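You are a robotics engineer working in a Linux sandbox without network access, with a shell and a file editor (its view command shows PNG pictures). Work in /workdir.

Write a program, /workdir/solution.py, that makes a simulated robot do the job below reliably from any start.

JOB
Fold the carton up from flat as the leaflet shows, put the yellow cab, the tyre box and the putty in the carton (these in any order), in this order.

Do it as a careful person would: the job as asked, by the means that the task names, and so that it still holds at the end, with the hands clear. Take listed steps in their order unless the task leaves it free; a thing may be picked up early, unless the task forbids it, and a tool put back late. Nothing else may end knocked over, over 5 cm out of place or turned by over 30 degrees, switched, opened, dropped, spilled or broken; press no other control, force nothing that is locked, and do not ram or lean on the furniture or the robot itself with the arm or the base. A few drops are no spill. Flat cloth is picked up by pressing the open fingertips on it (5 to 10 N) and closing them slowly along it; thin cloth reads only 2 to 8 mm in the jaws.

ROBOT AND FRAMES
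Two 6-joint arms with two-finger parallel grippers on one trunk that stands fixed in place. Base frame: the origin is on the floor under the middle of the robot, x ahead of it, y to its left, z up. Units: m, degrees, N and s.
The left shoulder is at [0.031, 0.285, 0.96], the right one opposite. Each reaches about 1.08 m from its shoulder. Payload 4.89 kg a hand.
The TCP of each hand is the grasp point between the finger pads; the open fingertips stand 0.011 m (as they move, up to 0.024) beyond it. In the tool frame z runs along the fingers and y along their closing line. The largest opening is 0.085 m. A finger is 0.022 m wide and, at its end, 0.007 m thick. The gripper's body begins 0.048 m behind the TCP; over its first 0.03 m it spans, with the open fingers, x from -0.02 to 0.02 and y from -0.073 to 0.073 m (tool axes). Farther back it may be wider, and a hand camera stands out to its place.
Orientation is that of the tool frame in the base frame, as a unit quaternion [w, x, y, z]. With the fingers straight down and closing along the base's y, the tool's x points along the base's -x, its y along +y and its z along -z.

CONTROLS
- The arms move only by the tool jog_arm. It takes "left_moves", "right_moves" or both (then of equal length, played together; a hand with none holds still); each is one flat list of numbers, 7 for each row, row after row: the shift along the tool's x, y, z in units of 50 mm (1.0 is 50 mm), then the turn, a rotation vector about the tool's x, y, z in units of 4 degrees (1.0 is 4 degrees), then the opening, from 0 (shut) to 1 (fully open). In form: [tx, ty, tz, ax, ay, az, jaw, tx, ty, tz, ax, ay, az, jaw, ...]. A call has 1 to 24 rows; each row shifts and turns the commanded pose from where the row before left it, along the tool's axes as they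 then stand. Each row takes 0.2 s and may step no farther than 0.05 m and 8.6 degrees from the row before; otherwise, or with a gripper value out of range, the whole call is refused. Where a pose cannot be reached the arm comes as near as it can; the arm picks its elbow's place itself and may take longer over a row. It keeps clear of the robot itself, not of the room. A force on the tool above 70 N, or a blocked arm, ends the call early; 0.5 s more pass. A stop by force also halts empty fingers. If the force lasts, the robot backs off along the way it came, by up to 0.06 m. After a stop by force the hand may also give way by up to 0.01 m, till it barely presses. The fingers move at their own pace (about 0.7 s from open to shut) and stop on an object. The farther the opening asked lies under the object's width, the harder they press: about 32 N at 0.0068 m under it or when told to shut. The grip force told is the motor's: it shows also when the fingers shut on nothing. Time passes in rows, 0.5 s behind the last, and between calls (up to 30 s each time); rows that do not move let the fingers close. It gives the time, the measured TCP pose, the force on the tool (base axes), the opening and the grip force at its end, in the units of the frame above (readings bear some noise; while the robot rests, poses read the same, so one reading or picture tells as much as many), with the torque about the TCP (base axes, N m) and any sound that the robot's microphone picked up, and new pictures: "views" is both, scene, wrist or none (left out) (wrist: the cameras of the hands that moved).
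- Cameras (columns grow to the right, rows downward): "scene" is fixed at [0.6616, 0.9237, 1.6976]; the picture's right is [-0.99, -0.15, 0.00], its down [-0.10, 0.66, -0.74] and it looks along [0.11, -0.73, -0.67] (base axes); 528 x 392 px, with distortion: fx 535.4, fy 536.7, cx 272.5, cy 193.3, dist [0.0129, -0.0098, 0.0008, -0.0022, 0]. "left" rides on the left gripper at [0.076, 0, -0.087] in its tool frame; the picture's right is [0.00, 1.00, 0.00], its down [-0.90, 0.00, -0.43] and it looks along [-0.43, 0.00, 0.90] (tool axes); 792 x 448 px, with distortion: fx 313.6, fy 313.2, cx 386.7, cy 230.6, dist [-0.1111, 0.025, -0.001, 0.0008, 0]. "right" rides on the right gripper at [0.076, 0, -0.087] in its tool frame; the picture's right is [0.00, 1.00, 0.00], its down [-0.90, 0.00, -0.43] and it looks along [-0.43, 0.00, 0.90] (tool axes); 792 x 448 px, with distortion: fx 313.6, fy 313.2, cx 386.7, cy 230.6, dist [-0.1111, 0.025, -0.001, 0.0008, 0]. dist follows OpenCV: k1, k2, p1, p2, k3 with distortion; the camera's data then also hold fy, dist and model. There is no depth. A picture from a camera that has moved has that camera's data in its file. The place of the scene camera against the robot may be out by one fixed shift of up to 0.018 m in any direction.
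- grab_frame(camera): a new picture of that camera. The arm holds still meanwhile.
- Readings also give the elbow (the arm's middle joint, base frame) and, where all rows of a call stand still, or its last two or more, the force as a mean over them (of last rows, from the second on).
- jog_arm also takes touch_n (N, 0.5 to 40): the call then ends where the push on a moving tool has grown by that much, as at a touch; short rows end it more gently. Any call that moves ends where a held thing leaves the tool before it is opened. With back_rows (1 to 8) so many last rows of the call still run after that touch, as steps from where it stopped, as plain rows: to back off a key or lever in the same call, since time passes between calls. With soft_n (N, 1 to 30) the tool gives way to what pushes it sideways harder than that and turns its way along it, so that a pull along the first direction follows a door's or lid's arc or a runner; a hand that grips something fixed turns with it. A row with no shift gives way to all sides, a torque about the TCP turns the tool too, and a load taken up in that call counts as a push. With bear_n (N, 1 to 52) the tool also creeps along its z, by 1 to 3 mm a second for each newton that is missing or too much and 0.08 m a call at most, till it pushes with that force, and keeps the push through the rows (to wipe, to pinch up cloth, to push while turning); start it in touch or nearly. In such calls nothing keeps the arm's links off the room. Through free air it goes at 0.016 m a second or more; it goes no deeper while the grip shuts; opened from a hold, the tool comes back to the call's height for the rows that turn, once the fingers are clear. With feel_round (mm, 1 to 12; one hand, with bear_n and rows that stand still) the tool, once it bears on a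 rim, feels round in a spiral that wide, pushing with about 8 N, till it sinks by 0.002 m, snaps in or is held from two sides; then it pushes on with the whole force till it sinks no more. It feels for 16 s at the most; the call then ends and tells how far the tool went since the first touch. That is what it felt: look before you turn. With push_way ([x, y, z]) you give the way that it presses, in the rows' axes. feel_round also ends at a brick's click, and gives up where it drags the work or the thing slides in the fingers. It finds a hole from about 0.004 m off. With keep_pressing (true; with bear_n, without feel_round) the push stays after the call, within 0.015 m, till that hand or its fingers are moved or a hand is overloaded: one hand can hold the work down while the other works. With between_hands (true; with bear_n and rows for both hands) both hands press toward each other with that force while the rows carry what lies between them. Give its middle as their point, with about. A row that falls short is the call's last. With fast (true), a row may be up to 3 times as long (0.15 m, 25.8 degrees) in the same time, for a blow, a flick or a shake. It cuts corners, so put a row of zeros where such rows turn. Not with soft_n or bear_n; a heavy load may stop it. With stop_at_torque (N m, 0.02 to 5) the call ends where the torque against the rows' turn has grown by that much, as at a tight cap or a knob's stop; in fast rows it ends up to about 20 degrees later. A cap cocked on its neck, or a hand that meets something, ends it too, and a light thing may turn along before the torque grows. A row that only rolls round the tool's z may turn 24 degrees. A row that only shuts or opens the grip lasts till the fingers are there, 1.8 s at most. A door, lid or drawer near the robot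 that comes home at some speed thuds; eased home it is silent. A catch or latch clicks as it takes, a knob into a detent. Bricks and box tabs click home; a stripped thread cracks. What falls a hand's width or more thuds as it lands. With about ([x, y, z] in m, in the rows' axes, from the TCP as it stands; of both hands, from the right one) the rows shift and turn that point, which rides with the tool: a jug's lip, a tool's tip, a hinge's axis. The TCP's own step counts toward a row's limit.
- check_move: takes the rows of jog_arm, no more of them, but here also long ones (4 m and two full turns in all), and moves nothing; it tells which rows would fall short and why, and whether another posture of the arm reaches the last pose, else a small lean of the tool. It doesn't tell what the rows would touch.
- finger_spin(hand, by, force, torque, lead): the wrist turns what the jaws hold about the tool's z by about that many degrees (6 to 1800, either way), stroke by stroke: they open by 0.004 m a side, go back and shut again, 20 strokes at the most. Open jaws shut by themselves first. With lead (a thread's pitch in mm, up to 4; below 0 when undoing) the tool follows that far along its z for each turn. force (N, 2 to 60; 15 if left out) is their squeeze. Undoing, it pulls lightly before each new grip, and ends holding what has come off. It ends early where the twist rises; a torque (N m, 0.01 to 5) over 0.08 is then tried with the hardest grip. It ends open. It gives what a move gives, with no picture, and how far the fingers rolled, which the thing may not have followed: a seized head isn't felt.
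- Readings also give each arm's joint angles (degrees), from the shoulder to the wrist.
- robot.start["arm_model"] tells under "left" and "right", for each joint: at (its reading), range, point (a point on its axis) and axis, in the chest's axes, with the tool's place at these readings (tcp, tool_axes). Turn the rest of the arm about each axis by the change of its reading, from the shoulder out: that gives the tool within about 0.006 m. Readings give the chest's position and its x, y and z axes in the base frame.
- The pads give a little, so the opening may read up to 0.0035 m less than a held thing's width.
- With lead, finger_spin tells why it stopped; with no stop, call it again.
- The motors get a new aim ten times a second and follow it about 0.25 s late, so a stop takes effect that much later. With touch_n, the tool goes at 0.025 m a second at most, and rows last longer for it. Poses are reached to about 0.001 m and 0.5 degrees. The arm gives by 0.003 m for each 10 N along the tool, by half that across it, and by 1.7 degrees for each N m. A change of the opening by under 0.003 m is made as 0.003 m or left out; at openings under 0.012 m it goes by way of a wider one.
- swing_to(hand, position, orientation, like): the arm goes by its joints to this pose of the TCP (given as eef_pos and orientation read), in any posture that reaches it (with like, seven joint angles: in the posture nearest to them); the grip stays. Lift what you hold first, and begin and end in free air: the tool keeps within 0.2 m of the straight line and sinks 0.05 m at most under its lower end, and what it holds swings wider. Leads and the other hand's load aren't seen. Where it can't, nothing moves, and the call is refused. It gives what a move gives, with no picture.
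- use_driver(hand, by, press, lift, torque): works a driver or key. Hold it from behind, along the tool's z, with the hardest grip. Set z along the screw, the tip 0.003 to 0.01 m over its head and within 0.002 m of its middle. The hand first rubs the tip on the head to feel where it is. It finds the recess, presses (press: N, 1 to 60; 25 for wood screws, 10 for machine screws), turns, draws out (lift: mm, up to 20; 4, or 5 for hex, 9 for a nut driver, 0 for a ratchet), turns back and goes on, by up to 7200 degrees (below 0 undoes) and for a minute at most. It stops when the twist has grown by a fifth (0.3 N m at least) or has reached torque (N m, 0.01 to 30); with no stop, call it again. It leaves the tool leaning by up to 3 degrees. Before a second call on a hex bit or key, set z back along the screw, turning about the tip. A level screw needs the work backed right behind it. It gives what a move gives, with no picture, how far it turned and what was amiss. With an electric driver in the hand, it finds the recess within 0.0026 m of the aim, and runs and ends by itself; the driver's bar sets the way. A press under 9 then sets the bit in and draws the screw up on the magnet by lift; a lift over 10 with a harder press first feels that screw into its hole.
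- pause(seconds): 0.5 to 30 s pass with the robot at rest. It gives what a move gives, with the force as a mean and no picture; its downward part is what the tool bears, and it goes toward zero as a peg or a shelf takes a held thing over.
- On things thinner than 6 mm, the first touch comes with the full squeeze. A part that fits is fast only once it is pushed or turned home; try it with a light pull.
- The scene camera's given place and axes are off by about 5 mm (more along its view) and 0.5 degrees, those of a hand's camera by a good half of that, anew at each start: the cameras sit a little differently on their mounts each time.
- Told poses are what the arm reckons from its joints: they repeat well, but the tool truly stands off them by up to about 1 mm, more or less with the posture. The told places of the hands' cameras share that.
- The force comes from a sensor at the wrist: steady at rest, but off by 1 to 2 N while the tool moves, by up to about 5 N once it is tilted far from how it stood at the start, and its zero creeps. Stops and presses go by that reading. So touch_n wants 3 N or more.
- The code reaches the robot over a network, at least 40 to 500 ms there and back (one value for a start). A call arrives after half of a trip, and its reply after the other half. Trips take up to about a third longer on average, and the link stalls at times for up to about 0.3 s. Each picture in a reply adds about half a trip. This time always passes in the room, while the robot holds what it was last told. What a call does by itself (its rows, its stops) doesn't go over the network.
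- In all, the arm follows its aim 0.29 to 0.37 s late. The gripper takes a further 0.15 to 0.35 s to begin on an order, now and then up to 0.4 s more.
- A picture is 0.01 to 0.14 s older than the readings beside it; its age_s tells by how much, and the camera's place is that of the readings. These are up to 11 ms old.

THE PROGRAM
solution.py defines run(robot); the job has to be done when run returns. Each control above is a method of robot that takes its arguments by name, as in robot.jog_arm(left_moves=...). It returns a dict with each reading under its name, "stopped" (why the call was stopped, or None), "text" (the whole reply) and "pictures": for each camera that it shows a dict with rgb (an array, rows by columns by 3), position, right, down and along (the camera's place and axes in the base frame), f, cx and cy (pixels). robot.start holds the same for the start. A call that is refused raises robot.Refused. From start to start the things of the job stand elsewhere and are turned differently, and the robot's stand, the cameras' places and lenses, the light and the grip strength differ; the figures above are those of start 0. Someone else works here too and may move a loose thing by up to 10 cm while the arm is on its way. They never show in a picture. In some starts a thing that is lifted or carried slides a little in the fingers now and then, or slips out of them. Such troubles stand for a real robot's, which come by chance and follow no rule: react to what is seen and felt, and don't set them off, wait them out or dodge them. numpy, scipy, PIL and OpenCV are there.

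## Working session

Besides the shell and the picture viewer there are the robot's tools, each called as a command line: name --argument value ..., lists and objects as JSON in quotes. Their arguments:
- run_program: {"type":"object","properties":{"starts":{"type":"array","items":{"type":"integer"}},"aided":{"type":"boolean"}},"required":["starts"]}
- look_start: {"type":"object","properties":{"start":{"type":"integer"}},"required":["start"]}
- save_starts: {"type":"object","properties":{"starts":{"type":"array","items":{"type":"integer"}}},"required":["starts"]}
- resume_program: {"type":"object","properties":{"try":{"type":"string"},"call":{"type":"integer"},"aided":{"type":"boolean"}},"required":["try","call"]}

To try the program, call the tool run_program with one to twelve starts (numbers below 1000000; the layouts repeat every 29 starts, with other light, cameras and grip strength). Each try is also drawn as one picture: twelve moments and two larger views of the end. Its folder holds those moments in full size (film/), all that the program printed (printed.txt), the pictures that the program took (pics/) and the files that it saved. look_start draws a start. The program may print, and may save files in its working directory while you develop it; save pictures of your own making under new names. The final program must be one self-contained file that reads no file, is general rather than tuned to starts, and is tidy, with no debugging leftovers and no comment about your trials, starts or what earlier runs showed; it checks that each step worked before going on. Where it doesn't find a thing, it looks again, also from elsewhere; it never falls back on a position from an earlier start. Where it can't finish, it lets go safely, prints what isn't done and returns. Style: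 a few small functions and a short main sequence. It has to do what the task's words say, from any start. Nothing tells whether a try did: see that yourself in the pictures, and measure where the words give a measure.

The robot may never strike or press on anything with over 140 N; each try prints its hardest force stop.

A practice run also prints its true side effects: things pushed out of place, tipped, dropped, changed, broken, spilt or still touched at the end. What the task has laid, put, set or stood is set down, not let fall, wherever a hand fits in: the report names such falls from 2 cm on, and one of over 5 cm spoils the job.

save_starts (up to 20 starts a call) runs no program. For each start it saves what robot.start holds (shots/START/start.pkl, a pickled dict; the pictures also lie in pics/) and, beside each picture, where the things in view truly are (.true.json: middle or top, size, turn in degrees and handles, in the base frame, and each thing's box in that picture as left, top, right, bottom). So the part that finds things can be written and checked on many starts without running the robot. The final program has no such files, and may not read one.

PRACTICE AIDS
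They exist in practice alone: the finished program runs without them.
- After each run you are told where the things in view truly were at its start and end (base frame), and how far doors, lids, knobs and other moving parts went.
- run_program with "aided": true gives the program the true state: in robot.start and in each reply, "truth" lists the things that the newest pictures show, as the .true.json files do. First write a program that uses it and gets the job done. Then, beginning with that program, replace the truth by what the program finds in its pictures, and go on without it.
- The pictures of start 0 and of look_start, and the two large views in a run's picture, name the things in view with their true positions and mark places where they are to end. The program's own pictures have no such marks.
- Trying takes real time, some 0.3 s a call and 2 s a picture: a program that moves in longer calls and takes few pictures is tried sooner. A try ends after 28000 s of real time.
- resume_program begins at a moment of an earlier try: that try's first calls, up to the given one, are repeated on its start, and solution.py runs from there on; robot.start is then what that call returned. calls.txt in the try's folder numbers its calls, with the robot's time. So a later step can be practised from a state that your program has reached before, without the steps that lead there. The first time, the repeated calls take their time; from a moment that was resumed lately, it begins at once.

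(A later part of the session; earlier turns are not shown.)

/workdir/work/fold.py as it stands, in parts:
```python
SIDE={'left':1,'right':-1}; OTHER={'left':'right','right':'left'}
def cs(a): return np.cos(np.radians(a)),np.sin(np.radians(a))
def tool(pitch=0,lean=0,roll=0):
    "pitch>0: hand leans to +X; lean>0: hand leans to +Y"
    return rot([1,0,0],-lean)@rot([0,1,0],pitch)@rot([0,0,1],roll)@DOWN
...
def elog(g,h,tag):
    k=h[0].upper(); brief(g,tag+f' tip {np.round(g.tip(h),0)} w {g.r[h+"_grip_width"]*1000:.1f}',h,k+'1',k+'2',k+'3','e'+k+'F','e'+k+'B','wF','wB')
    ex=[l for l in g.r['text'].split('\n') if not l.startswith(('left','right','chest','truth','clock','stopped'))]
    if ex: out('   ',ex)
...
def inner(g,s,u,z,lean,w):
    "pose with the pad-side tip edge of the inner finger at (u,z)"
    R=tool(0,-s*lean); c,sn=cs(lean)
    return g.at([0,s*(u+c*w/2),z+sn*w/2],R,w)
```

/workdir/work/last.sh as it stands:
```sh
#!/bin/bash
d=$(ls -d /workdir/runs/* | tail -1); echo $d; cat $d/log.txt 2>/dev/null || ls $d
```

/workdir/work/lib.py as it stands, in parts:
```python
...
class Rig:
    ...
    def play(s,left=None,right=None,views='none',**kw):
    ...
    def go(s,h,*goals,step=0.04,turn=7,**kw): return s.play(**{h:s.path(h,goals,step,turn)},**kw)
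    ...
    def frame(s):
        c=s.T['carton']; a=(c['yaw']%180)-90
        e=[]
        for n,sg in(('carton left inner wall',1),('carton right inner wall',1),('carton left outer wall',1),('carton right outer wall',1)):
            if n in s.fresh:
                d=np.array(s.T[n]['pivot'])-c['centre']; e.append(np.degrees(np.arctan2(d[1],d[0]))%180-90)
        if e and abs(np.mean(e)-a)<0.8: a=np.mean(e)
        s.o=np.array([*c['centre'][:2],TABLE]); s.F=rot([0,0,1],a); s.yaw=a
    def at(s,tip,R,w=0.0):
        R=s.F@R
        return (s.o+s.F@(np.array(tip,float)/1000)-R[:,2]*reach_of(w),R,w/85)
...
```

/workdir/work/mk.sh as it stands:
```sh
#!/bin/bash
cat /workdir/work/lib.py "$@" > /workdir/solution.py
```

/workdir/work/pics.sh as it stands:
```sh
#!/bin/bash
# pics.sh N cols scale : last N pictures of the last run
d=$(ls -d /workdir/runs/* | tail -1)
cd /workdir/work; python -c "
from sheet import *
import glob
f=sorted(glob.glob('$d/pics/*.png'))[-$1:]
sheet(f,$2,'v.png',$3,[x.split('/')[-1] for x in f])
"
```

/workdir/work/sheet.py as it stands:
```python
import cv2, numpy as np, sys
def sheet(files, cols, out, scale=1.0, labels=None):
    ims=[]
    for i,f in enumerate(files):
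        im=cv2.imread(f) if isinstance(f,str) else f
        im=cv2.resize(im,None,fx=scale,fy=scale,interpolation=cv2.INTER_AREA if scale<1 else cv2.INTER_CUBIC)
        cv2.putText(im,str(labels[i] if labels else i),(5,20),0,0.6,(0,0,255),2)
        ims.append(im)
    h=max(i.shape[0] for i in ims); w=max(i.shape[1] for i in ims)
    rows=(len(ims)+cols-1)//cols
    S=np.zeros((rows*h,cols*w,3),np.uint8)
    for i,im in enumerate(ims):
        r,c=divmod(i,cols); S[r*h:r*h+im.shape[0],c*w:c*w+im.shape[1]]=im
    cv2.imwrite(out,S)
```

resume_program --try "019_start9" --call 93 --aided true

```text
start 9: the program ran to its end; ended at 277 s after 11 calls; force stops 0; side effects: spares left front ear is still touched; spares left back ear is still touched; spares right inner is still touched; spares right side is still touched; picture: runs/021_start9/film.png
truly, at the start (base frame, m): carton middle [0.761, 0.04, 0.741], turned -85.0 degrees; yellow cab middle [0.935, -0.376, 0.767], turned 93.0 degrees; carton inside top [0.765, 0.04, 0.743], turned -85.0 degrees; tyre box middle [0.698, -0.318, 0.758], turned -69.0 degrees; putty middle [0.895, -0.157, 0.759], turned 13.0 degrees; carton left front ear middle [0.653, 0.166, 0.741], turned to 0.0 degrees (shut 90.0, open 0.0); carton front wall middle [0.663, 0.031, 0.741], turned to 0.0 degrees (shut 90.0, open 0.0); carton right front ear middle [0.676, -0.103, 0.741], turned to 0.0 degrees (shut 90.0, open 0.0); carton right inner wall middle [0.778, -0.169, 0.741], turned to 0.0 degrees (shut 90.0, open 0.0); carton left wall top middle [0.747, 0.214, 0.741], turned to 0.0 degrees (shut 90.0, open 0.0); carton left outer wall middle [0.749, 0.179, 0.741], turned to 0.0 degrees (shut 90.0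, open 0.0); carton left inner wall middle [0.744, 0.248, 0.741], turned to 0.0 degrees (shut 90.0, open 0.0); carton right wall top middle [0.775, -0.135, 0.741], turned to 0.0 degrees (shut 90.0, open 0.0); carton right outer wall middle [0.772, -0.1, 0.741], turned to 0.0 degrees (shut 90.0, open 0.0)
truly, at the end (base frame, m): carton middle [0.651, 0.06, 0.743], turned -88.0 degrees; yellow cab middle [0.935, -0.376, 0.767], turned 93.0 degrees; carton inside top [0.655, 0.06, 0.744], turned -88.0 degrees; tyre box middle [0.698, -0.318, 0.758], turned -69.0 degrees; putty middle [0.895, -0.157, 0.759], turned 13.0 degrees; carton right inner wall middle [0.654, -0.027, 0.78], turned to 78.7 degrees (shut 90.0, open 0.0); carton right outer wall middle [0.654, -0.047, 0.775], turned to 90.4 degrees (shut 90.0, open 0.0); carton right wall top middle [0.654, -0.044, 0.807], turned to 75.6 degrees (shut 90.0, open 0.0); carton right back ear middle [0.69, -0.043, 0.773], turned to 90.1 degrees (shut 90.0, open 0.0); carton right front ear middle [0.618, -0.045, 0.773], turned to 90.1 degrees (shut 90.0, open 0.0); carton left back ear middle [0.685, 0.177, 0.771], turned to 70.0 degrees (shut 90.0, open 0.0); carton left front ear middle [0.61, 0.172, 0.771], turned to 74.3 degrees (shut 90.0, open 0.0); carton left outer wall middle [0.647, 0.2, 0.742], turned to 0.7 degrees (shut 90.0, open 0.0); carton back wall middle [0.717, 0.063, 0.774], turned to 91.2 degrees (shut 90.0, open 0.0); carton front wall middle [0.585, 0.059, 0.774], turned to 91.2 degrees (shut 90.0, open 0.0); carton left inner wall middle [0.644, 0.269, 0.742], turned to -0.0 degrees (shut 90.0, open 0.0)
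truly, parts that move: carton left front ear turns from 90 (shut) to 0 (open) degrees: 0 at the start, 0 to 83.8 on the way, 74.3 at the end; carton front wall turns from 90 (shut) to 0 (open) degrees: 0 at the start, 0 to 92 on the way, 91.2 at the end; carton right front ear turns from 90 (shut) to 0 (open) degrees: 0 at the start, 0 to 105.7 on the way, 90.1 at the end; carton right inner wall turns from 90 (shut) to 0 (open) degrees: 0 at the start, 0 to 91.4 on the way, 78.7 at the end; carton left wall top turns from 90 (shut) to 0 (open) degrees: 0 at the start, 0 to 0.1 on the way, 0.1 at the end; carton left outer wall turns from 90 (shut) to 0 (open) degrees: 0 at the start, 0 to 1.3 on the way, 0.7 at the end; carton left inner wall turns from 90 (shut) to 0 (open) degrees: 0 at the start, 0 to 0 on the way, -0 at the end; carton right wall top turns from 90 (shut) to 0 (open) degrees: 0 at the start, 0 to 79.1 on the way, 75.6 at the end
```

```bash
cd /workdir/work; ./last.sh; ./pics.sh 2 2 1.0
```

```text
/workdir/runs/021_start9
[1] u 77 tip [  0. -98.  29.] w 43.7: F [-1.5  1.8  2.5] R1=87.8 R2=79.1 R3=66.9 eRF=89.5 eRB=89.5 wF=91.3 wB=91.3 C [0. 0. 1.] yaw 0 tilt 0
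[2] u 83 tip [   1. -104.   25.] w 41.3: F [-0.5  2.1  1.3] R1=88.4 R2=78.2 R3=79.9 eRF=89.5 eRB=89.5 wF=91.2 wB=91.2 C [0. 0. 1.] yaw 0 tilt 0
[3] u 89 tip [   1. -109.   22.] w 41.3: F [-0.5  2.8  1.4] R1=88.9 R2=78.3 R3=88.1 eRF=89.6 eRB=89.6 wF=None wB=91.2 C [0. 0. 1.] yaw 0 tilt 0
[4] u 94 tip [   1. -113.   21.] w 42.1: F [-1.1  6.6  4.3] R1=89.1 R2=78.5 R3=91.1 eRF=89.6 eRB=89.6 wF=None wB=91.2 C [0. 0. 1.] yaw 0 tilt 0
[5] u 98 tip [   1. -115.   21.] w 42.9: F [-1.4  9.8  7.6] R1=89.1 R2=78.5 R3=91.1 eRF=89.6 eRB=89.6 wF=None wB=91.2 C [-1. -2.  1.] yaw 0 tilt 0
[6] u 100 tip [   1. -118.   18.] w 42.9: F [-0.4  8.2  5.4] R1=89.1 R2=78.5 R3=91.2 eRF=89.6 eRB=89.6 wF=None wB=91.2 C [-1. -6.  1.] yaw 0 tilt 0
[7] u 101.5 tip [   1. -118.   17.] w 42.9: F [-1.5  9.1  7.7] R1=89.1 R2=78.5 R3=91.2 eRF=89.6 eRB=89.6 wF=None wB=91.2 C [-1. -6.  1.] yaw 0 tilt 0
[8] u 103 tip [   1. -121.   13.] w 42.5: F [-0.9  6.7  5.3] R1=89.1 R2=78.4 R3=91.3 eRF=89.6 eRB=89.6 wF=None wB=91.2 C [ -2. -10.   1.] yaw 1 tilt 0
[9] u 104 tip [   1. -121.   13.] w 42.9: F [-1.3  8.5  7.2] R1=89.1 R2=78.4 R3=91.4 eRF=89.6 eRB=89.6 wF=None wB=91.2 C [ -2. -10.   1.] yaw 1 tilt 0
[10] back tip [   1. -102.   14.] w 42.9: F [-0.8 -5.2  2. ] R1=90.4 R2=75.7 R3=78.7 eRF=90.1 eRB=90.1 wF=91.2 wB=91.2 C [-2. -9.  3.] yaw 1 tilt 1
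```

View /workdir/work/v.png

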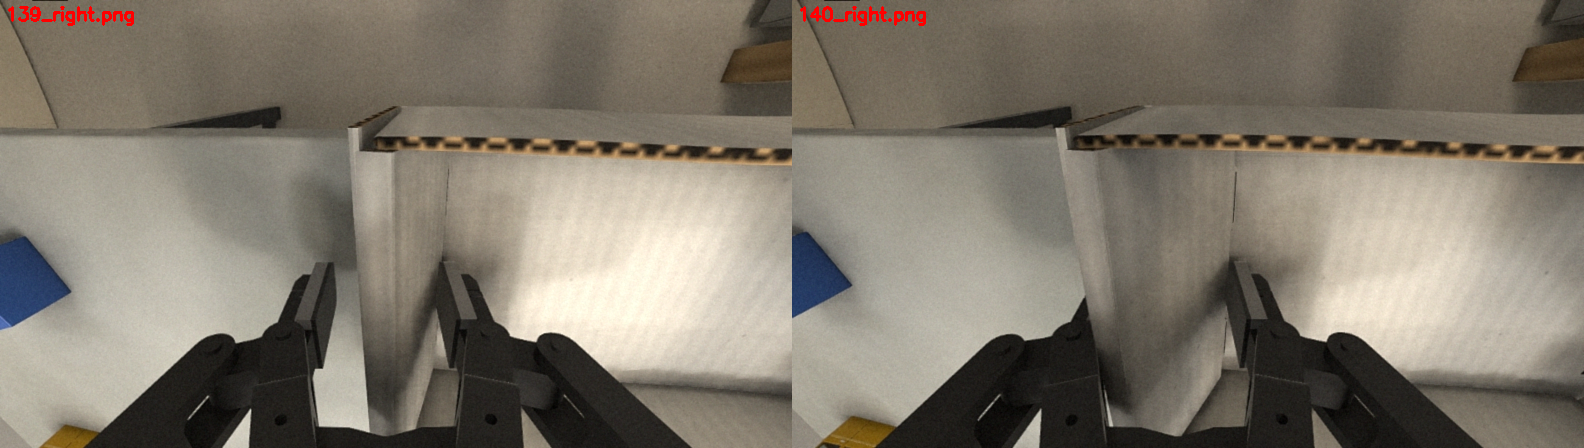

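```bash
cd /workdir/work; cat >> fold.py <<'EOF'
def straddle(g,s,z,lean,w):
    "outer pad on the top outer corner, inner tip edge at height z"
    c,sn=cs(lean); u=109.7-(w-(65-z)*sn)/c
    return inner(g,s,u,z,lean,w)
EOF
cat > e1.py <<'EOF'
def run(robot):
    g=Rig(robot); g.frame()
    h='right'; o=OTHER[h]; s=SIDE[h]
    g.cmd[o]=(*g.cmd[o][:2],53/85); g.cmd[h]=(*g.cmd[h][:2],42/85)
    g.play(**{h:[straddle(g,s,33,0,w) for w in (38,38,34,34,30,30,26,26,22,22,18,18,18)]}); elog(g,h,'w18')
    for l0 in range(0,24,3):
        g.play(**{h:[straddle(g,s,33,l,18) for l in np.linspace(l0+0.5,l0+3,6)]}); elog(g,h,f'lean {l0+3} grip {g.r[h+"_gripper_force"]}')
    robot.grab_frame(camera=h)
    for l0 in range(24,6,-3):
        g.play(**{h:[straddle(g,s,33,l,18) for l in np.linspace(l0-0.5,l0-3,6)]}); elog(g,h,f'lean {l0-3} grip {g.r[h+"_gripper_force"]}')
    g.play(**{h:[g.at([0,s*104.5,33],tool(),40)]*4},views='wrist'); elog(g,h,f'open')
EOF
./mk.sh fold.py e1.py
```

```text
(no output)
```

resume_program --try "019_start9" --call 93 --aided true

```text
start 9: the program ran to its end; ended at 299 s after 17 calls; force stops 0; side effects: spares left front ear is still touched; spares left back ear is still touched; spares right inner is still touched; picture: runs/022_start9/film.png
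truly, at the start (base frame, m): carton middle [0.761, 0.04, 0.741], turned -85.0 degrees; yellow cab middle [0.935, -0.376, 0.767], turned 93.0 degrees; carton inside top [0.765, 0.04, 0.743], turned -85.0 degrees; tyre box middle [0.698, -0.318, 0.758], turned -69.0 degrees; putty middle [0.895, -0.157, 0.759], turned 13.0 degrees; carton left front ear middle [0.653, 0.166, 0.741], turned to 0.0 degrees (shut 90.0, open 0.0); carton front wall middle [0.663, 0.031, 0.741], turned to 0.0 degrees (shut 90.0, open 0.0); carton right front ear middle [0.676, -0.103, 0.741], turned to 0.0 degrees (shut 90.0, open 0.0); carton right inner wall middle [0.778, -0.169, 0.741], turned to 0.0 degrees (shut 90.0, open 0.0); carton left wall top middle [0.747, 0.214, 0.741], turned to 0.0 degrees (shut 90.0, open 0.0); carton left outer wall middle [0.749, 0.179, 0.741], turned to 0.0 degrees (shut 90.0, open 0.0); carton left inner wall middle [0.744, 0.248, 0.741], turned to 0.0 degrees (shut 90.0, open 0.0); carton right wall top middle [0.775, -0.135, 0.741], turned to 0.0 degrees (shut 90.0, open 0.0); carton right outer wall middle [0.772, -0.1, 0.741], turned to 0.0 degrees (shut 90.0, open 0.0)
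truly, at the end (base frame, m): carton middle [0.652, 0.067, 0.741], turned -89.0 degrees; yellow cab middle [0.935, -0.376, 0.767], turned 93.0 degrees; carton inside top [0.656, 0.067, 0.743], turned -89.0 degrees; tyre box middle [0.698, -0.318, 0.758], turned -69.0 degrees; putty middle [0.895, -0.157, 0.759], turned 13.0 degrees; carton right wall top middle [0.654, -0.04, 0.806], turned to 62.3 degrees (shut 90.0, open 0.0); carton right inner wall middle [0.653, -0.021, 0.781], turned to 87.8 degrees (shut 90.0, open 0.0); carton right outer wall middle [0.654, -0.042, 0.773], turned to 88.5 degrees (shut 90.0, open 0.0); carton right front ear middle [0.618, -0.038, 0.771], turned to 89.6 degrees (shut 90.0, open 0.0); carton left back ear middle [0.687, 0.178, 0.771], turned to 79.5 degrees (shut 90.0, open 0.0); carton left front ear middle [0.614, 0.176, 0.771], turned to 80.8 degrees (shut 90.0, open 0.0); carton left outer wall middle [0.65, 0.207, 0.742], turned to 0.8 degrees (shut 90.0, open 0.0); carton left wall top middle [0.649, 0.242, 0.742], turned to 0.1 degrees (shut 90.0, open 0.0); carton left inner wall middle [0.649, 0.276, 0.743], turned to -0.0 degrees (shut 90.0, open 0.0); carton back wall middle [0.718, 0.068, 0.773], turned to 91.4 degrees (shut 90.0, open 0.0); carton front wall middle [0.586, 0.066, 0.773], turned to 91.4 degrees (shut 90.0, open 0.0)
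truly, parts that move: carton left front ear turns from 90 (shut) to 0 (open) degrees: 0 at the start, 0 to 83.8 on the way, 80.8 at the end; carton front wall turns from 90 (shut) to 0 (open) degrees: 0 at the start, 0 to 91.4 on the way, 91.4 at the end; carton right front ear turns from 90 (shut) to 0 (open) degrees: 0 at the start, 0 to 89.6 on the way, 89.6 at the end; carton right inner wall turns from 90 (shut) to 0 (open) degrees: 0 at the start, 0 to 111.2 on the way, 87.8 at the end; carton left wall top turns from 90 (shut) to 0 (open) degrees: 0 at the start, 0 to 0.1 on the way, 0.1 at the end; carton left outer wall turns from 90 (shut) to 0 (open) degrees: 0 at the start, 0 to 1.1 on the way, 0.8 at the end; carton left inner wall turns from 90 (shut) to 0 (open) degrees: 0 at the start, 0 to 0 on the way, -0 at the end; carton right wall top turns from 90 (shut) to 0 (open) degrees: 0 at the start, 0 to 79 on the way, 62.3 at the end
```

```bash
cd /workdir/work; ./last.sh; ./pics.sh 2 2 1.0
```

```text
/workdir/runs/022_start9
[1] w18 tip [   1. -100.   32.] w 19.1: F [-0.9  2.3  0.1] R1=88.8 R2=76.0 R3=87.7 eRF=None eRB=None wF=91.3 wB=91.3 C [0. 0. 2.] yaw 0 tilt 0
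[2] lean 3 grip 1.6 tip [   1. -102.   32.] w 18.3: F [0.5 2.5 0.6] R1=89.0 R2=75.0 R3=91.8 eRF=None eRB=None wF=91.3 wB=91.3 C [0. 0. 2.] yaw 0 tilt 0 STOP stopped in row 6 (right hand): the held thing left the tool; the commanded pose 
[3] lean 6 grip 2.0 tip [  -0. -103.   34.] w 18.7: F [-1.4  3.2  0.5] R1=89.1 R2=74.5 R3=94.3 eRF=None eRB=None wF=91.3 wB=91.3 C [-1.  0.  2.] yaw 0 tilt 0
[4] lean 9 grip 1.9 tip [  -0. -105.   35.] w 18.3: F [-0.7  4.7 -0.8] R1=89.3 R2=73.8 R3=97.9 eRF=None eRB=None wF=91.3 wB=91.3 C [-1. -1.  3.] yaw 0 tilt 1
[5] lean 12 grip 2.8 tip [   0. -106.   35.] w 18.7: F [-1.4  3.8 -0.2] R1=89.4 R2=72.9 R3=100.4 eRF=None eRB=None wF=91.3 wB=91.3 C [-1. -1.  2.] yaw 0 tilt 1
[6] lean 15 grip 4.7 tip [   0. -107.   36.] w 19.9: F [-1.6  3.8  0.4] R1=89.5 R2=72.2 R3=101.8 eRF=None eRB=None wF=91.3 wB=91.3 C [-1. -1.  3.] yaw 0 tilt 1
[7] lean 18 grip 5.8 tip [   0. -108.   36.] w 20.3: F [-0.5  4.3  0.5] R1=89.6 R2=71.5 R3=103.2 eRF=None eRB=None wF=91.3 wB=91.3 C [-1. -2.  2.] yaw 0 tilt 1
[8] lean 21 grip 5.1 tip [   0. -110.   36.] w 19.9: F [-2.1  3.3  0.3] R1=89.8 R2=69.9 R3=108.4 eRF=None eRB=None wF=91.3 wB=91.3 C [-1. -2.  2.] yaw 0 tilt 0
[9] lean 24 grip 5.2 tip [   0. -111.   36.] w 20.3: F [-1.6  0.   1.7] R1=90.0 R2=69.4 R3=110.6 eRF=None eRB=None wF=91.3 wB=91.3 C [-1. -2.  2.] yaw 0 tilt 0
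[10] lean 21 grip 2.6 tip [  -0. -110.   36.] w 18.7: F [-1.4  1.   0.7] R1=90.0 R2=68.5 R3=111.2 eRF=None eRB=None wF=91.3 wB=91.4 C [-1. -2.  2.] yaw 0 tilt 0
[11] lean 18 grip 1.7 tip [  -0. -109.   36.] w 18.3: F [-2.6 -0.3  0.6] R1=89.9 R2=68.1 R3=109.6 eRF=None eRB=None wF=91.3 wB=91.4 C [-1. -2.  2.] yaw 0 tilt 0
[12] lean 15 grip 1.1 tip [  -0. -108.   35.] w 18.3: F [-1.   1.7  0.4] R1=89.9 R2=68.1 R3=107.7 eRF=None eRB=None wF=91.3 wB=91.4 C [-1. -2.  2.] yaw 0 tilt 0
[13] lean 12 grip 1.7 tip [  -0. -107.   35.] w 18.3: F [-1.2  1.5  0.5] R1=89.7 R2=67.9 R3=105.3 eRF=None eRB=None wF=91.3 wB=91.4 C [-1. -2.  2.] yaw 0 tilt 0
[14] lean 9 grip 1.3 tip [   0. -106.   35.] w 18.3: F [-2.7  0.2  0.8] R1=89.6 R2=67.6 R3=103.3 eRF=None eRB=None wF=91.3 wB=91.4 C [-1. -2.  2.] yaw 0 tilt 0
[15] lean 6 grip 0.7 tip [  -0. -105.   34.] w 17.9: F [-0.1  1.2  0.7] R1=89.5 R2=67.3 R3=101.5 eRF=None eRB=None wF=91.3 wB=91.4 C [-1. -2.  2.] yaw 0 tilt 0
[16] open tip [  -0. -104.   34.] w 40.2: F [-0.5  1.5  1. ] R1=88.5 R2=62.3 R3=87.8 eRF=89.6 eRB=None wF=91.4 wB=91.4 C [-1. -2.  1.] yaw 0 tilt 0
```

View /workdir/work/v.png

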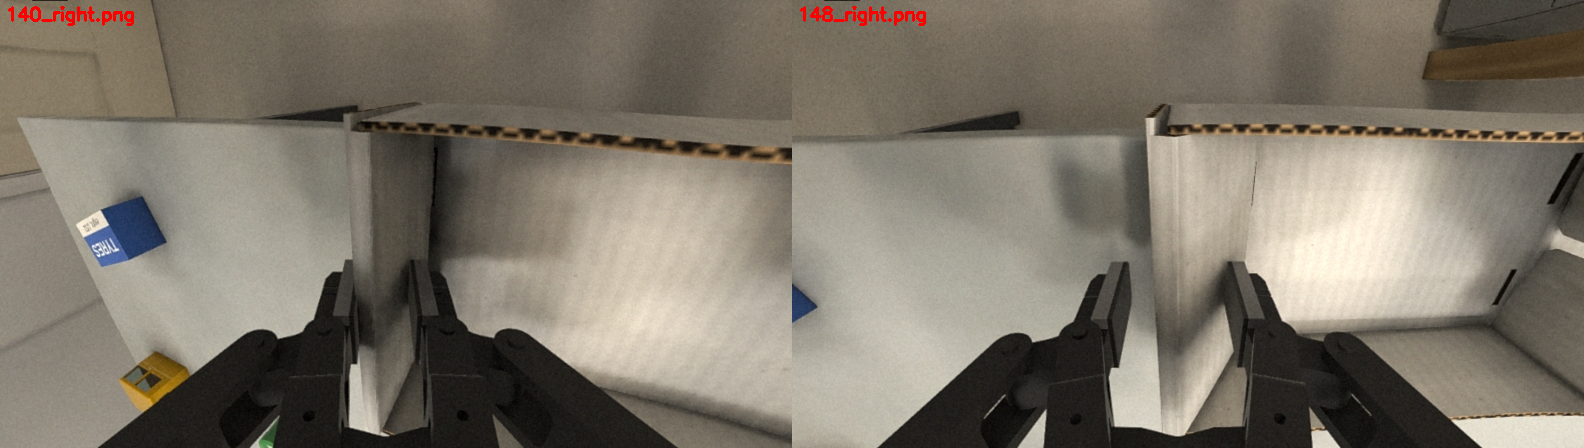

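```bash
cd /workdir/work; cat > e1.py <<'EOF'
def run(robot):
    g=Rig(robot); g.frame()
    h='right'; o=OTHER[h]; s=SIDE[h]; R=tool()
    g.cmd[o]=(*g.cmd[o][:2],53/85); g.cmd[h]=(*g.cmd[h][:2],42/85)
    g.play(**{h:[straddle(g,s,35,0,w) for w in (38,38,34,34,30,30,26,26,22,22,18,18,14,14)]}); elog(g,h,'w14')
    g.play(**{h:[g.at([0,s*105,35],R,4)]*6}); elog(g,h,f'shut grip {g.r[h+"_gripper_force"]}')
    for z in (32,29,26,23,20,17,14):
        g.play(**{h:[g.at([0,s*106,z+1.5],R,4),g.at([0,s*106,z],R,4)]}); elog(g,h,f'z {z} grip {g.r[h+"_gripper_force"]}')
    g.play(**{h:[g.at([0,s*106,16],R,40)]*4},views='wrist'); elog(g,h,f'open')
    g.go(h,g.at([0,s*104.5,90],R,40),g.at([0,s*50,100],R,40),views='wrist'); elog(g,h,f'up')
EOF
./mk.sh fold.py e1.py
```

```text
(no output)
```

resume_program --try "019_start9" --call 93 --aided true

```text
start 9: the program ran to its end; ended at 282 s after 11 calls; force stops 0; side effects: spares left front ear is still touched; spares left back ear is still touched; picture: runs/023_start9/film.png
truly, at the start (base frame, m): carton middle [0.761, 0.04, 0.741], turned -85.0 degrees; yellow cab middle [0.935, -0.376, 0.767], turned 93.0 degrees; carton inside top [0.765, 0.04, 0.743], turned -85.0 degrees; tyre box middle [0.698, -0.318, 0.758], turned -69.0 degrees; putty middle [0.895, -0.157, 0.759], turned 13.0 degrees; carton left front ear middle [0.653, 0.166, 0.741], turned to 0.0 degrees (shut 90.0, open 0.0); carton front wall middle [0.663, 0.031, 0.741], turned to 0.0 degrees (shut 90.0, open 0.0); carton right front ear middle [0.676, -0.103, 0.741], turned to 0.0 degrees (shut 90.0, open 0.0); carton right inner wall middle [0.778, -0.169, 0.741], turned to 0.0 degrees (shut 90.0, open 0.0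); carton left wall top middle [0.747, 0.214, 0.741], turned to 0.0 degrees (shut 90.0, open 0.0); carton left outer wall middle [0.749, 0.179, 0.741], turned to 0.0 degrees (shut 90.0, open 0.0); carton left inner wall middle [0.744, 0.248, 0.741], turned to 0.0 degrees (shut 90.0, open 0.0); carton right wall top middle [0.775, -0.135, 0.741], turned to 0.0 degrees (shut 90.0, open 0.0); carton right outer wall middle [0.772, -0.1, 0.741], turned to 0.0 degrees (shut 90.0, open 0.0)
truly, at the end (base frame, m): carton middle [0.653, 0.069, 0.742], turned -89.0 degrees; yellow cab middle [0.935, -0.376, 0.767], turned 93.0 degrees; carton inside top [0.657, 0.069, 0.743], turned -89.0 degrees; tyre box middle [0.698, -0.318, 0.758], turned -69.0 degrees; putty middle [0.895, -0.157, 0.759], turned 13.0 degrees; carton left back ear middle [0.687, 0.178, 0.771], turned to 82.1 degrees (shut 90.0, open 0.0); carton left front ear middle [0.615, 0.177, 0.771], turned to 83.4 degrees (shut 90.0, open 0.0); carton right wall top middle [0.654, -0.039, 0.807], turned to 58.3 degrees (shut 90.0, open 0.0); carton left outer wall middle [0.651, 0.209, 0.742], turned to 0.7 degrees (shut 90.0, open 0.0); carton right inner wall middle [0.654, -0.015, 0.786], turned to 81.5 degrees (shut 90.0, open 0.0); carton left wall top middle [0.65, 0.244, 0.742], turned to 0.1 degrees (shut 90.0, open 0.0); carton right outer wall middle [0.654, -0.041, 0.774], turned to 87.6 degrees (shut 90.0, open 0.0); carton back wall middle [0.718, 0.07, 0.774], turned to 91.5 degrees (shut 90.0, open 0.0); carton front wall middle [0.587, 0.068, 0.774], turned to 91.4 degrees (shut 90.0, open 0.0); carton left inner wall middle [0.65, 0.278, 0.742], turned to -0.0 degrees (shut 90.0, open 0.0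); leaflet middle [1.084, 0.14, 0.873], turned -70.0 degrees
truly, parts that move: carton left front ear turns from 90 (shut) to 0 (open) degrees: 0 at the start, 0 to 83.8 on the way, 83.4 at the end; carton front wall turns from 90 (shut) to 0 (open) degrees: 0 at the start, 0 to 91.4 on the way, 91.4 at the end; carton right front ear turns from 90 (shut) to 0 (open) degrees: 0 at the start, 0 to 89.6 on the way, 89.6 at the end; carton right inner wall turns from 90 (shut) to 0 (open) degrees: 0 at the start, 0 to 110.7 on the way, 81.5 at the end; carton left wall top turns from 90 (shut) to 0 (open) degrees: 0 at the start, 0 to 0.1 on the way, 0.1 at the end; carton left outer wall turns from 90 (shut) to 0 (open) degrees: 0 at the start, 0 to 1.1 on the way, 0.7 at the end; carton left inner wall turns from 90 (shut) to 0 (open) degrees: 0 at the start, 0 to 0 on the way, -0 at the end; carton right wall top turns from 90 (shut) to 0 (open) degrees: 0 at the start, 0 to 79 on the way, 58.3 at the end
```

```bash
cd /workdir/work; ./last.sh; ./pics.sh 2 2 1.0
```

```text
/workdir/runs/023_start9
[1] w14 tip [   0. -102.   33.] w 14.4: F [-0.3  3.9  0.1] R1=89.2 R2=75.9 R3=95.0 eRF=None eRB=None wF=91.2 wB=91.2 C [0. 0. 1.] yaw 0 tilt 0
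[2] shut grip 17.0 tip [   0. -103.   33.] w 12.5: F [0.9 0.2 0.6] R1=89.6 R2=71.4 R3=103.2 eRF=None eRB=None wF=91.2 wB=91.3 C [0. 0. 1.] yaw 0 tilt 0 STOP stopped in row 3 (right hand): the held thing left the tool; the commanded pose 
[3] z 32 grip 14.0 tip [   0. -104.   33.] w 9.4: F [0.3 3.1 3.2] R1=90.0 R2=69.4 R3=110.6 eRF=None eRB=None wF=91.3 wB=91.3 C [0. 0. 1.] yaw 0 tilt 0
[4] z 29 grip 14.5 tip [   0. -104.   33.] w 9.4: F [-0.5  3.3  8.1] R1=90.0 R2=69.3 R3=110.7 eRF=None eRB=None wF=91.3 wB=91.3 C [0. 0. 1.] yaw 0 tilt 0
[5] z 26 grip 13.9 tip [   0. -104.   33.] w 9.4: F [-2.3  2.5 14.3] R1=90.0 R2=69.3 R3=110.7 eRF=None eRB=None wF=91.3 wB=91.4 C [0. 0. 1.] yaw 0 tilt 0
[6] z 23 grip 14.2 tip [   0. -104.   31.] w 9.4: F [-1.8  2.1 17.1] R1=90.0 R2=69.3 R3=110.7 eRF=None eRB=None wF=91.3 wB=91.4 C [0. 0. 1.] yaw 0 tilt 0
[7] z 20 grip 14.8 tip [   1. -104.   28.] w 9.4: F [-1.8  2.7 17. ] R1=90.0 R2=69.4 R3=110.7 eRF=None eRB=None wF=91.3 wB=91.4 C [0. 0. 1.] yaw 0 tilt 0
[8] z 17 grip 14.5 tip [   1. -104.   25.] w 9.4: F [-2.2  2.1 17. ] R1=90.0 R2=69.4 R3=110.7 eRF=None eRB=None wF=91.3 wB=91.4 C [0. 0. 1.] yaw 0 tilt 0
[9] z 14 grip 14.6 tip [   1. -104.   22.] w 9.4: F [-0.1  1.7 17. ] R1=90.0 R2=69.4 R3=110.7 eRF=None eRB=None wF=91.3 wB=91.4 C [0. 0. 1.] yaw 0 tilt 0
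[10] open tip [  -1. -105.   16.] w 41.0: F [-0.9  1.3  0.7] R1=89.1 R2=65.8 R3=96.9 eRF=89.6 eRB=None wF=91.3 wB=91.4 C [0. 0. 2.] yaw 0 tilt 0
[11] up tip [  0. -50. 100.] w 40.6: F [-0.6  0.8  0.5] R1=87.7 R2=58.6 R3=82.3 eRF=None eRB=None wF=91.4 wB=91.5 C [0. 0. 2.] yaw 0 tilt 0
```

View /workdir/work/v.png

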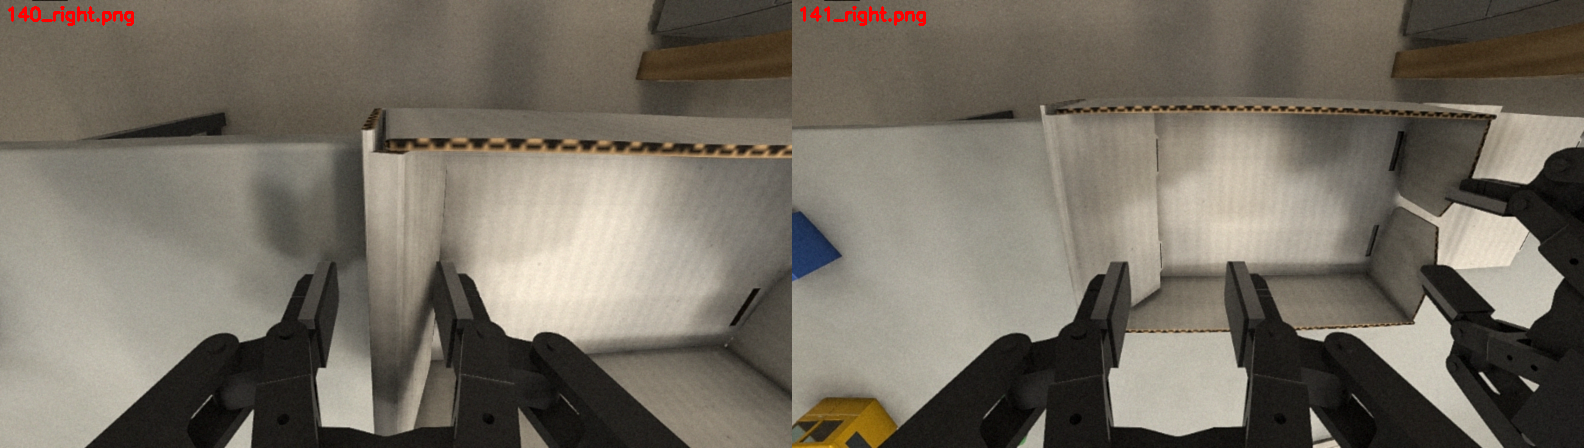

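```bash
cd /workdir/work; cat > crop.py <<'EOF'
import cv2,sys
from sheet import *
def crop(f,x,y,w,h,k):
    im=cv2.imread(f)[y:y+h,x:x+w]; return cv2.resize(im,None,fx=k,fy=k,interpolation=cv2.INTER_CUBIC)
EOF
python -c "
from crop import *
R='/workdir/runs/'
sheet([crop(R+'015_start9/pics/111_right.png',440,120,100,130,5),crop(R+'023_start9/pics/141_right.png',320,110,100,130,5),crop(R+'022_start9/pics/140_right.png',380,130,100,130,5),crop(R+'017_start9/pics/106_right.png',150,50,100,130,5),crop(R+'014_start9/pics/100_right.png',480,130,100,130,5),crop(R+'020_start9/pics/145_right.png',260,110,100,130,5)],3,'v.png')
"
```

```text
(no output)
```

View /workdir/work/v.png

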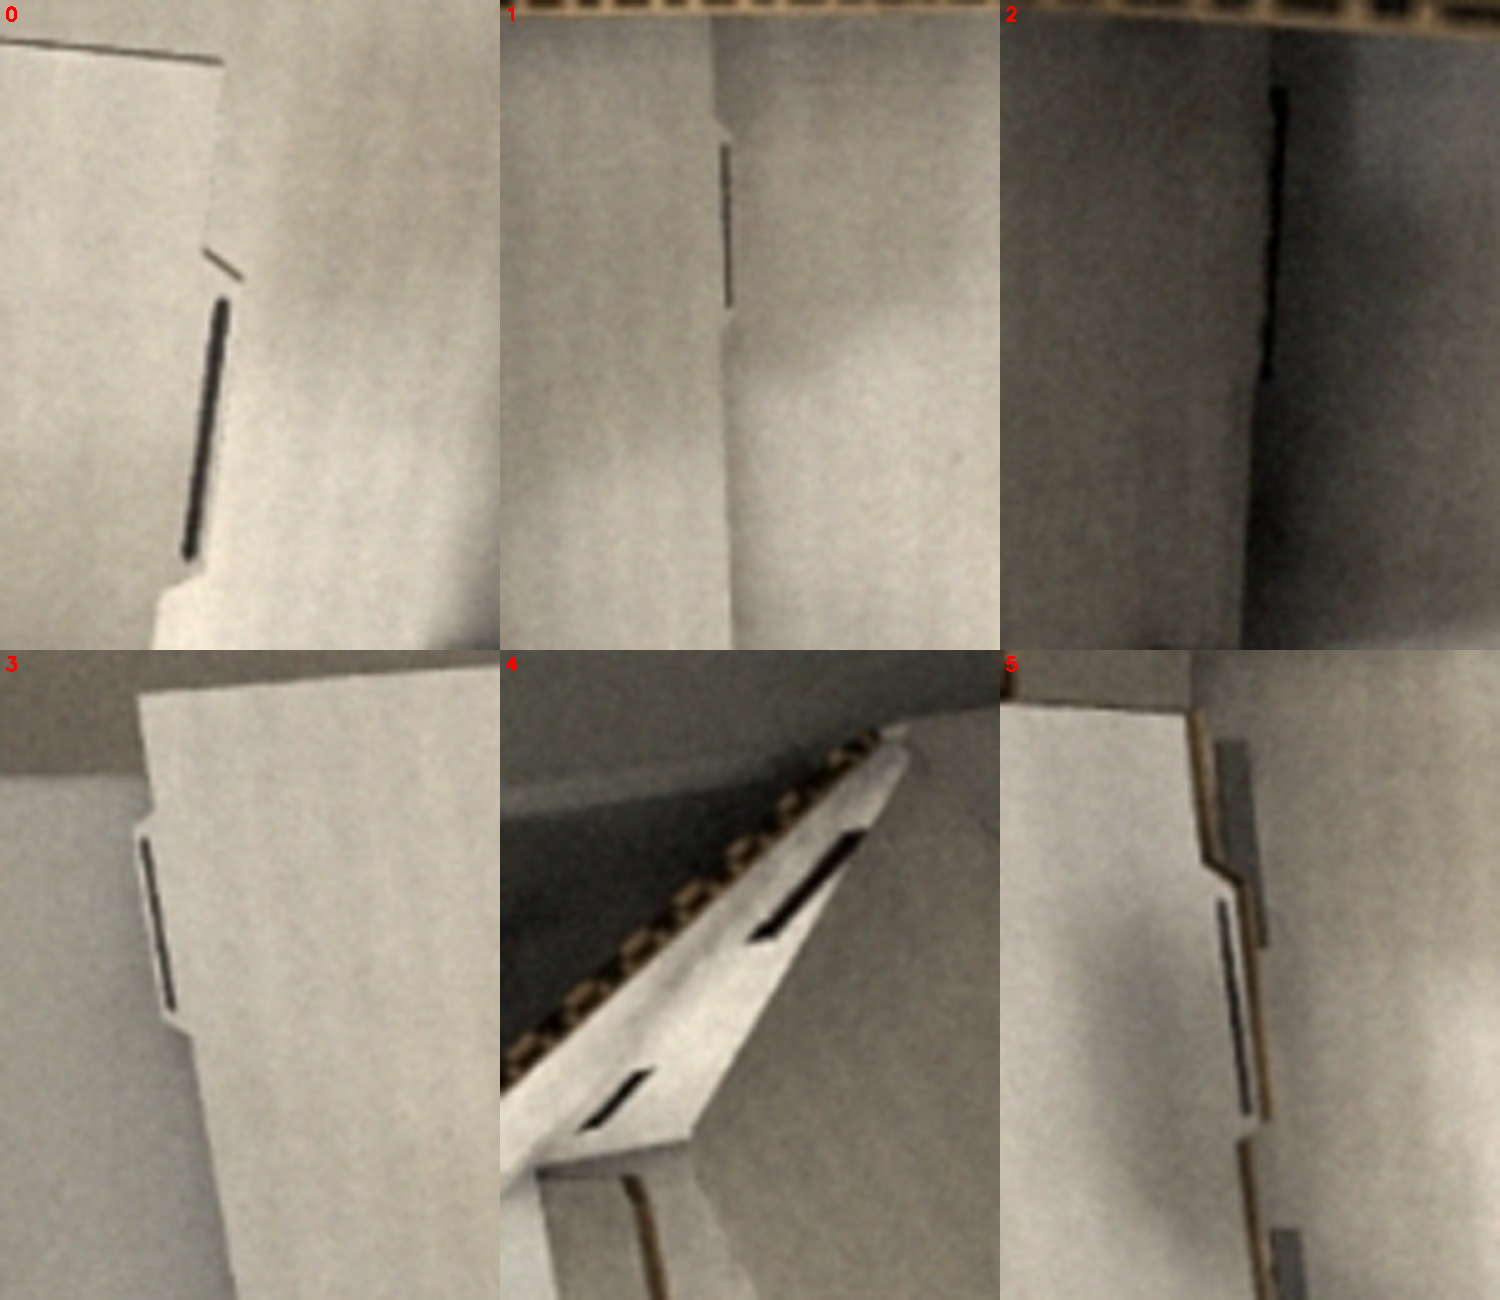

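```bash
cd /workdir/work; cat > e1.py <<'EOF'
def run(robot):
    g=Rig(robot); g.frame()
    h='right'; o=OTHER[h]; s=SIDE[h]; R=tool()
    g.cmd[o]=(*g.cmd[o][:2],53/85)
    for u,z in ((76,71),(82,68),(90,67),(96,66),(96,64),(96,62),(96,60)):
        g.go(h,g.at([0,s*u,z],R),step=0.003); elog(g,h,f'{u} {z}')
    g.play(**{h:[g.cmd[h]]*22},views='wrist'); elog(g,h,'held')
    g.go(h,g.at([0,s*96,67],R),g.at([0,s*72,65],R),step=0.005); elog(g,h,'back')
    def P(u,z,w): return g.at([0,s*(u+w/2),z],R,w)
    g.play(**{h:[P(72,66,w) for w in (5,10,10,15,20,20,25,30,30,35,40,42,42)]}); elog(g,h,'open')
    g.go(h,P(72,35,42),step=0.004); elog(g,h,'down')
    g.play(**{h:[straddle(g,s,33,0,w) for w in (38,38,34,34,30,30,26,26,22,22,18,18,18)]}); elog(g,h,'w18')
    for l0 in range(0,27,3):
        g.play(**{h:[straddle(g,s,33,l,18) for l in np.linspace(l0+0.5,l0+3,6)]}); elog(g,h,f'lean {l0+3} grip {g.r[h+"_gripper_force"]}')
    g.play(**{h:[g.at([0,s*108,35],tool(0,-s*l),w) for l,w in ((24,25),(20,30),(15,35),(10,40),(5,40),(0,40))]},views='wrist'); elog(g,h,f'open')
EOF
./mk.sh fold.py e1.py
```

```text
(no output)
```

resume_program --try "019_start9" --call 87 --aided true

```text
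start 9: the program ran to its end; ended at 302 s after 22 calls; force stops 0; side effects: spares left front ear is still touched; spares left back ear is still touched; spares right inner is still touched; picture: runs/024_start9/film.png
truly, at the start (base frame, m): carton middle [0.761, 0.04, 0.741], turned -85.0 degrees; yellow cab middle [0.935, -0.376, 0.767], turned 93.0 degrees; carton inside top [0.765, 0.04, 0.743], turned -85.0 degrees; tyre box middle [0.698, -0.318, 0.758], turned -69.0 degrees; putty middle [0.895, -0.157, 0.759], turned 13.0 degrees; carton left front ear middle [0.653, 0.166, 0.741], turned to 0.0 degrees (shut 90.0, open 0.0); carton front wall middle [0.663, 0.031, 0.741], turned to 0.0 degrees (shut 90.0, open 0.0); carton right front ear middle [0.676, -0.103, 0.741], turned to 0.0 degrees (shut 90.0, open 0.0); carton right inner wall middle [0.778, -0.169, 0.741], turned to 0.0 degrees (shut 90.0, open 0.0); carton left wall top middle [0.747, 0.214, 0.741], turned to 0.0 degrees (shut 90.0, open 0.0); carton left outer wall middle [0.749, 0.179, 0.741], turned to 0.0 degrees (shut 90.0, open 0.0); carton left inner wall middle [0.744, 0.248, 0.741], turned to 0.0 degrees (shut 90.0, open 0.0); carton right wall top middle [0.775, -0.135, 0.741], turned to 0.0 degrees (shut 90.0, open 0.0); carton right outer wall middle [0.772, -0.1, 0.741], turned to 0.0 degrees (shut 90.0, open 0.0)
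truly, at the end (base frame, m): carton middle [0.651, 0.035, 0.741], turned -88.0 degrees; yellow cab middle [0.935, -0.376, 0.767], turned 93.0 degrees; carton inside top [0.655, 0.035, 0.743], turned -88.0 degrees; tyre box middle [0.698, -0.318, 0.758], turned -69.0 degrees; putty middle [0.895, -0.157, 0.759], turned 13.0 degrees; carton right inner wall middle [0.654, -0.052, 0.785], turned to 95.2 degrees (shut 90.0, open 0.0); carton right wall top middle [0.655, -0.074, 0.807], turned to 48.5 degrees (shut 90.0, open 0.0); carton right outer wall middle [0.655, -0.075, 0.773], turned to 86.6 degrees (shut 90.0, open 0.0); carton left back ear middle [0.688, 0.16, 0.771], turned to 51.9 degrees (shut 90.0, open 0.0); carton left front ear middle [0.604, 0.156, 0.771], turned to 52.8 degrees (shut 90.0, open 0.0); carton left outer wall middle [0.645, 0.175, 0.742], turned to 0.4 degrees (shut 90.0, open 0.0); carton left wall top middle [0.643, 0.21, 0.742], turned to 0.1 degrees (shut 90.0, open 0.0); carton left inner wall middle [0.642, 0.244, 0.742], turned to -0.0 degrees (shut 90.0, open 0.0); carton back wall middle [0.716, 0.038, 0.773], turned to 91.5 degrees (shut 90.0, open 0.0); carton front wall middle [0.585, 0.033, 0.773], turned to 91.5 degrees (shut 90.0, open 0.0); leaflet middle [1.084, 0.14, 0.873], turned -70.0 degrees
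truly, parts that move: carton left front ear turns from 90 (shut) to 0 (open) degrees: 0 at the start, 0 to 83.8 on the way, 52.8 at the end; carton front wall turns from 90 (shut) to 0 (open) degrees: 0 at the start, 0 to 92 on the way, 91.5 at the end; carton right front ear turns from 90 (shut) to 0 (open) degrees: 0 at the start, 0 to 105.7 on the way, 89.5 at the end; carton right inner wall turns from 90 (shut) to 0 (open) degrees: 0 at the start, 0 to 115.4 on the way, 95.2 at the end; carton left wall top turns from 90 (shut) to 0 (open) degrees: 0 at the start, 0 to 0.1 on the way, 0.1 at the end; carton left outer wall turns from 90 (shut) to 0 (open) degrees: 0 at the start, 0 to 0.4 on the way, 0.4 at the end; carton left inner wall turns from 90 (shut) to 0 (open) degrees: 0 at the start, 0 to 0 on the way, -0 at the end; carton right wall top turns from 90 (shut) to 0 (open) degrees: 0 at the start, 0 to 79 on the way, 48.5 at the end
```

```bash
cd /workdir/work; ./last.sh; ./pics.sh 2 2 1.0
```

```text
/workdir/runs/024_start9
[1] 76 71 tip [ -0. -75.  72.] w 0.0: F [-1.5  1.5  3.2] R1=87.1 R2=54.3 R3=32.8 eRF=90.0 eRB=90.0 wF=92.0 wB=92.0 C [0. 0. 1.] yaw 0 tilt 0
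[2] 82 68 tip [  0. -80.  69.] w 0.0: F [-1.3  1.1  3.3] R1=81.7 R2=63.8 R3=32.8 eRF=90.0 eRB=90.0 wF=92.0 wB=92.0 C [0. 0. 1.] yaw 0 tilt 0
[3] 90 67 tip [  0. -89.  67.] w 0.0: F [-0.6  1.1  2.8] R1=73.4 R2=71.0 R3=32.8 eRF=90.0 eRB=90.0 wF=None wB=92.0 C [0. 0. 1.] yaw 0 tilt 0
[4] 96 66 tip [  0. -95.  66.] w 0.0: F [0.6 1.  2.7] R1=67.8 R2=75.0 R3=32.8 eRF=90.0 eRB=90.0 wF=None wB=92.0 C [0. 0. 1.] yaw 0 tilt 0
[5] 96 64 tip [  0. -95.  64.] w 0.0: F [0.5 1.2 2.8] R1=67.4 R2=78.4 R3=32.8 eRF=90.0 eRB=89.9 wF=None wB=92.0 C [0. 0. 1.] yaw 0 tilt 0
[6] 96 62 tip [  0. -95.  64.] w 0.0: F [-0.4  0.7  6.4] R1=67.4 R2=79.0 R3=32.8 eRF=90.0 eRB=89.9 wF=None wB=92.0 C [0. 0. 1.] yaw 0 tilt 0
[7] 96 60 tip [  0. -95.  64.] w 0.0: F [-1.   0.4  9.1] R1=67.4 R2=79.0 R3=32.8 eRF=90.0 eRB=89.9 wF=None wB=92.0 C [0. 0. 1.] yaw 0 tilt 0
[8] held tip [ -0. -95.  64.] w 0.0: F [-0.7  1.   9.1] R1=67.5 R2=79.0 R3=32.7 eRF=89.9 eRB=89.9 wF=None wB=92.0 C [0. 0. 1.] yaw 0 tilt 0
[9] back tip [  0. -72.  65.] w 0.0: F [-0.  -0.9  1.7] R1=72.7 R2=78.1 R3=29.3 eRF=89.1 eRB=89.1 wF=92.0 wB=92.0 C [0. 0. 1.] yaw 0 tilt 0
[10] open tip [  0. -92.  66.] w 40.6: F [-0.9  1.9  2.4] R1=72.6 R2=77.9 R3=27.8 eRF=89.1 eRB=89.1 wF=None wB=92.0 C [0. 0. 1.] yaw 0 tilt 0
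[11] down tip [  1. -87.  49.] w 52.3: F [-2.2 11.9 27.5] R1=78.9 R2=22.0 R3=100.9 eRF=89.3 eRB=89.3 wF=91.9 wB=91.9 C [0. 0. 1.] yaw 0 tilt 0
[12] w18 tip [  1. -92.  48.] w 49.1: F [-1.5 16.5 24.8] R1=81.1 R2=19.0 R3=106.4 eRF=89.4 eRB=89.4 wF=91.8 wB=91.9 C [0. 0. 1.] yaw 0 tilt 0
[13] lean 3 grip 9.6 tip [  1. -94.  47.] w 49.5: F [-1.9 14.9 22.1] R1=82.7 R2=17.4 R3=110.3 eRF=89.4 eRB=89.4 wF=91.8 wB=91.8 C [-1. -2.  1.] yaw 0 tilt 0
[14] lean 6 grip 6.9 tip [  1. -97.  46.] w 48.8: F [-1.4 14.4 18.2] R1=84.1 R2=17.1 R3=113.2 eRF=89.4 eRB=89.4 wF=91.7 wB=91.7 C [-1. -5.  1.] yaw 0 tilt 0
[15] lean 9 grip 6.8 tip [  1. -99.  45.] w 48.8: F [ 0.9 13.2 15.9] R1=85.1 R2=17.5 R3=115.4 eRF=89.5 eRB=89.5 wF=91.7 wB=91.7 C [-1. -6.  1.] yaw 0 tilt 0
[16] lean 12 grip 0.0 tip [  -1. -104.   36.] w 21.1: F [-0.   4.3  2.5] R1=87.1 R2=40.7 R3=104.8 eRF=89.5 eRB=89.5 wF=None wB=91.5 C [ -2. -20.   1.] yaw 0 tilt 0 STOP stopped in row 6 (right hand): the held thing left the tool; the commanded pose 
[17] lean 15 grip 0.1 tip [   0. -108.   35.] w 21.5: F [-0.2  5.5  1.8] R1=87.4 R2=41.4 R3=105.5 eRF=89.5 eRB=89.5 wF=None wB=91.5 C [ -2. -21.   1.] yaw 1 tilt 0
[18] lean 18 grip 0.0 tip [   0. -108.   36.] w 21.1: F [-0.8  6.6  1.9] R1=87.4 R2=41.9 R3=105.6 eRF=89.5 eRB=89.5 wF=None wB=91.5 C [ -2. -21.   1.] yaw 1 tilt 0
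[19] lean 21 grip 0.0 tip [   0. -110.   36.] w 21.1: F [-0.6  4.8  2.1] R1=87.7 R2=41.8 R3=107.1 eRF=89.5 eRB=89.5 wF=None wB=91.5 C [ -2. -22.   1.] yaw 1 tilt 0
[20] lean 24 grip 0.1 tip [  -0. -111.   37.] w 21.1: F [-1.6  6.2  0.2] R1=87.9 R2=42.2 R3=108.2 eRF=89.5 eRB=89.5 wF=None wB=91.5 C [ -2. -22.   2.] yaw 1 tilt 0
[21] lean 27 grip 0.1 tip [   0. -112.   37.] w 21.1: F [-1.6  4.2  2.3] R1=88.1 R2=42.7 R3=109.1 eRF=89.5 eRB=89.5 wF=None wB=91.5 C [ -2. -22.   1.] yaw 1 tilt 0
[22] open tip [  -0. -107.   36.] w 43.7: F [-0.4  2.9  3.9] R1=86.6 R2=48.4 R3=95.2 eRF=None eRB=89.5 wF=91.5 wB=91.5 C [ -2. -34.   1.] yaw 1 tilt 0
```

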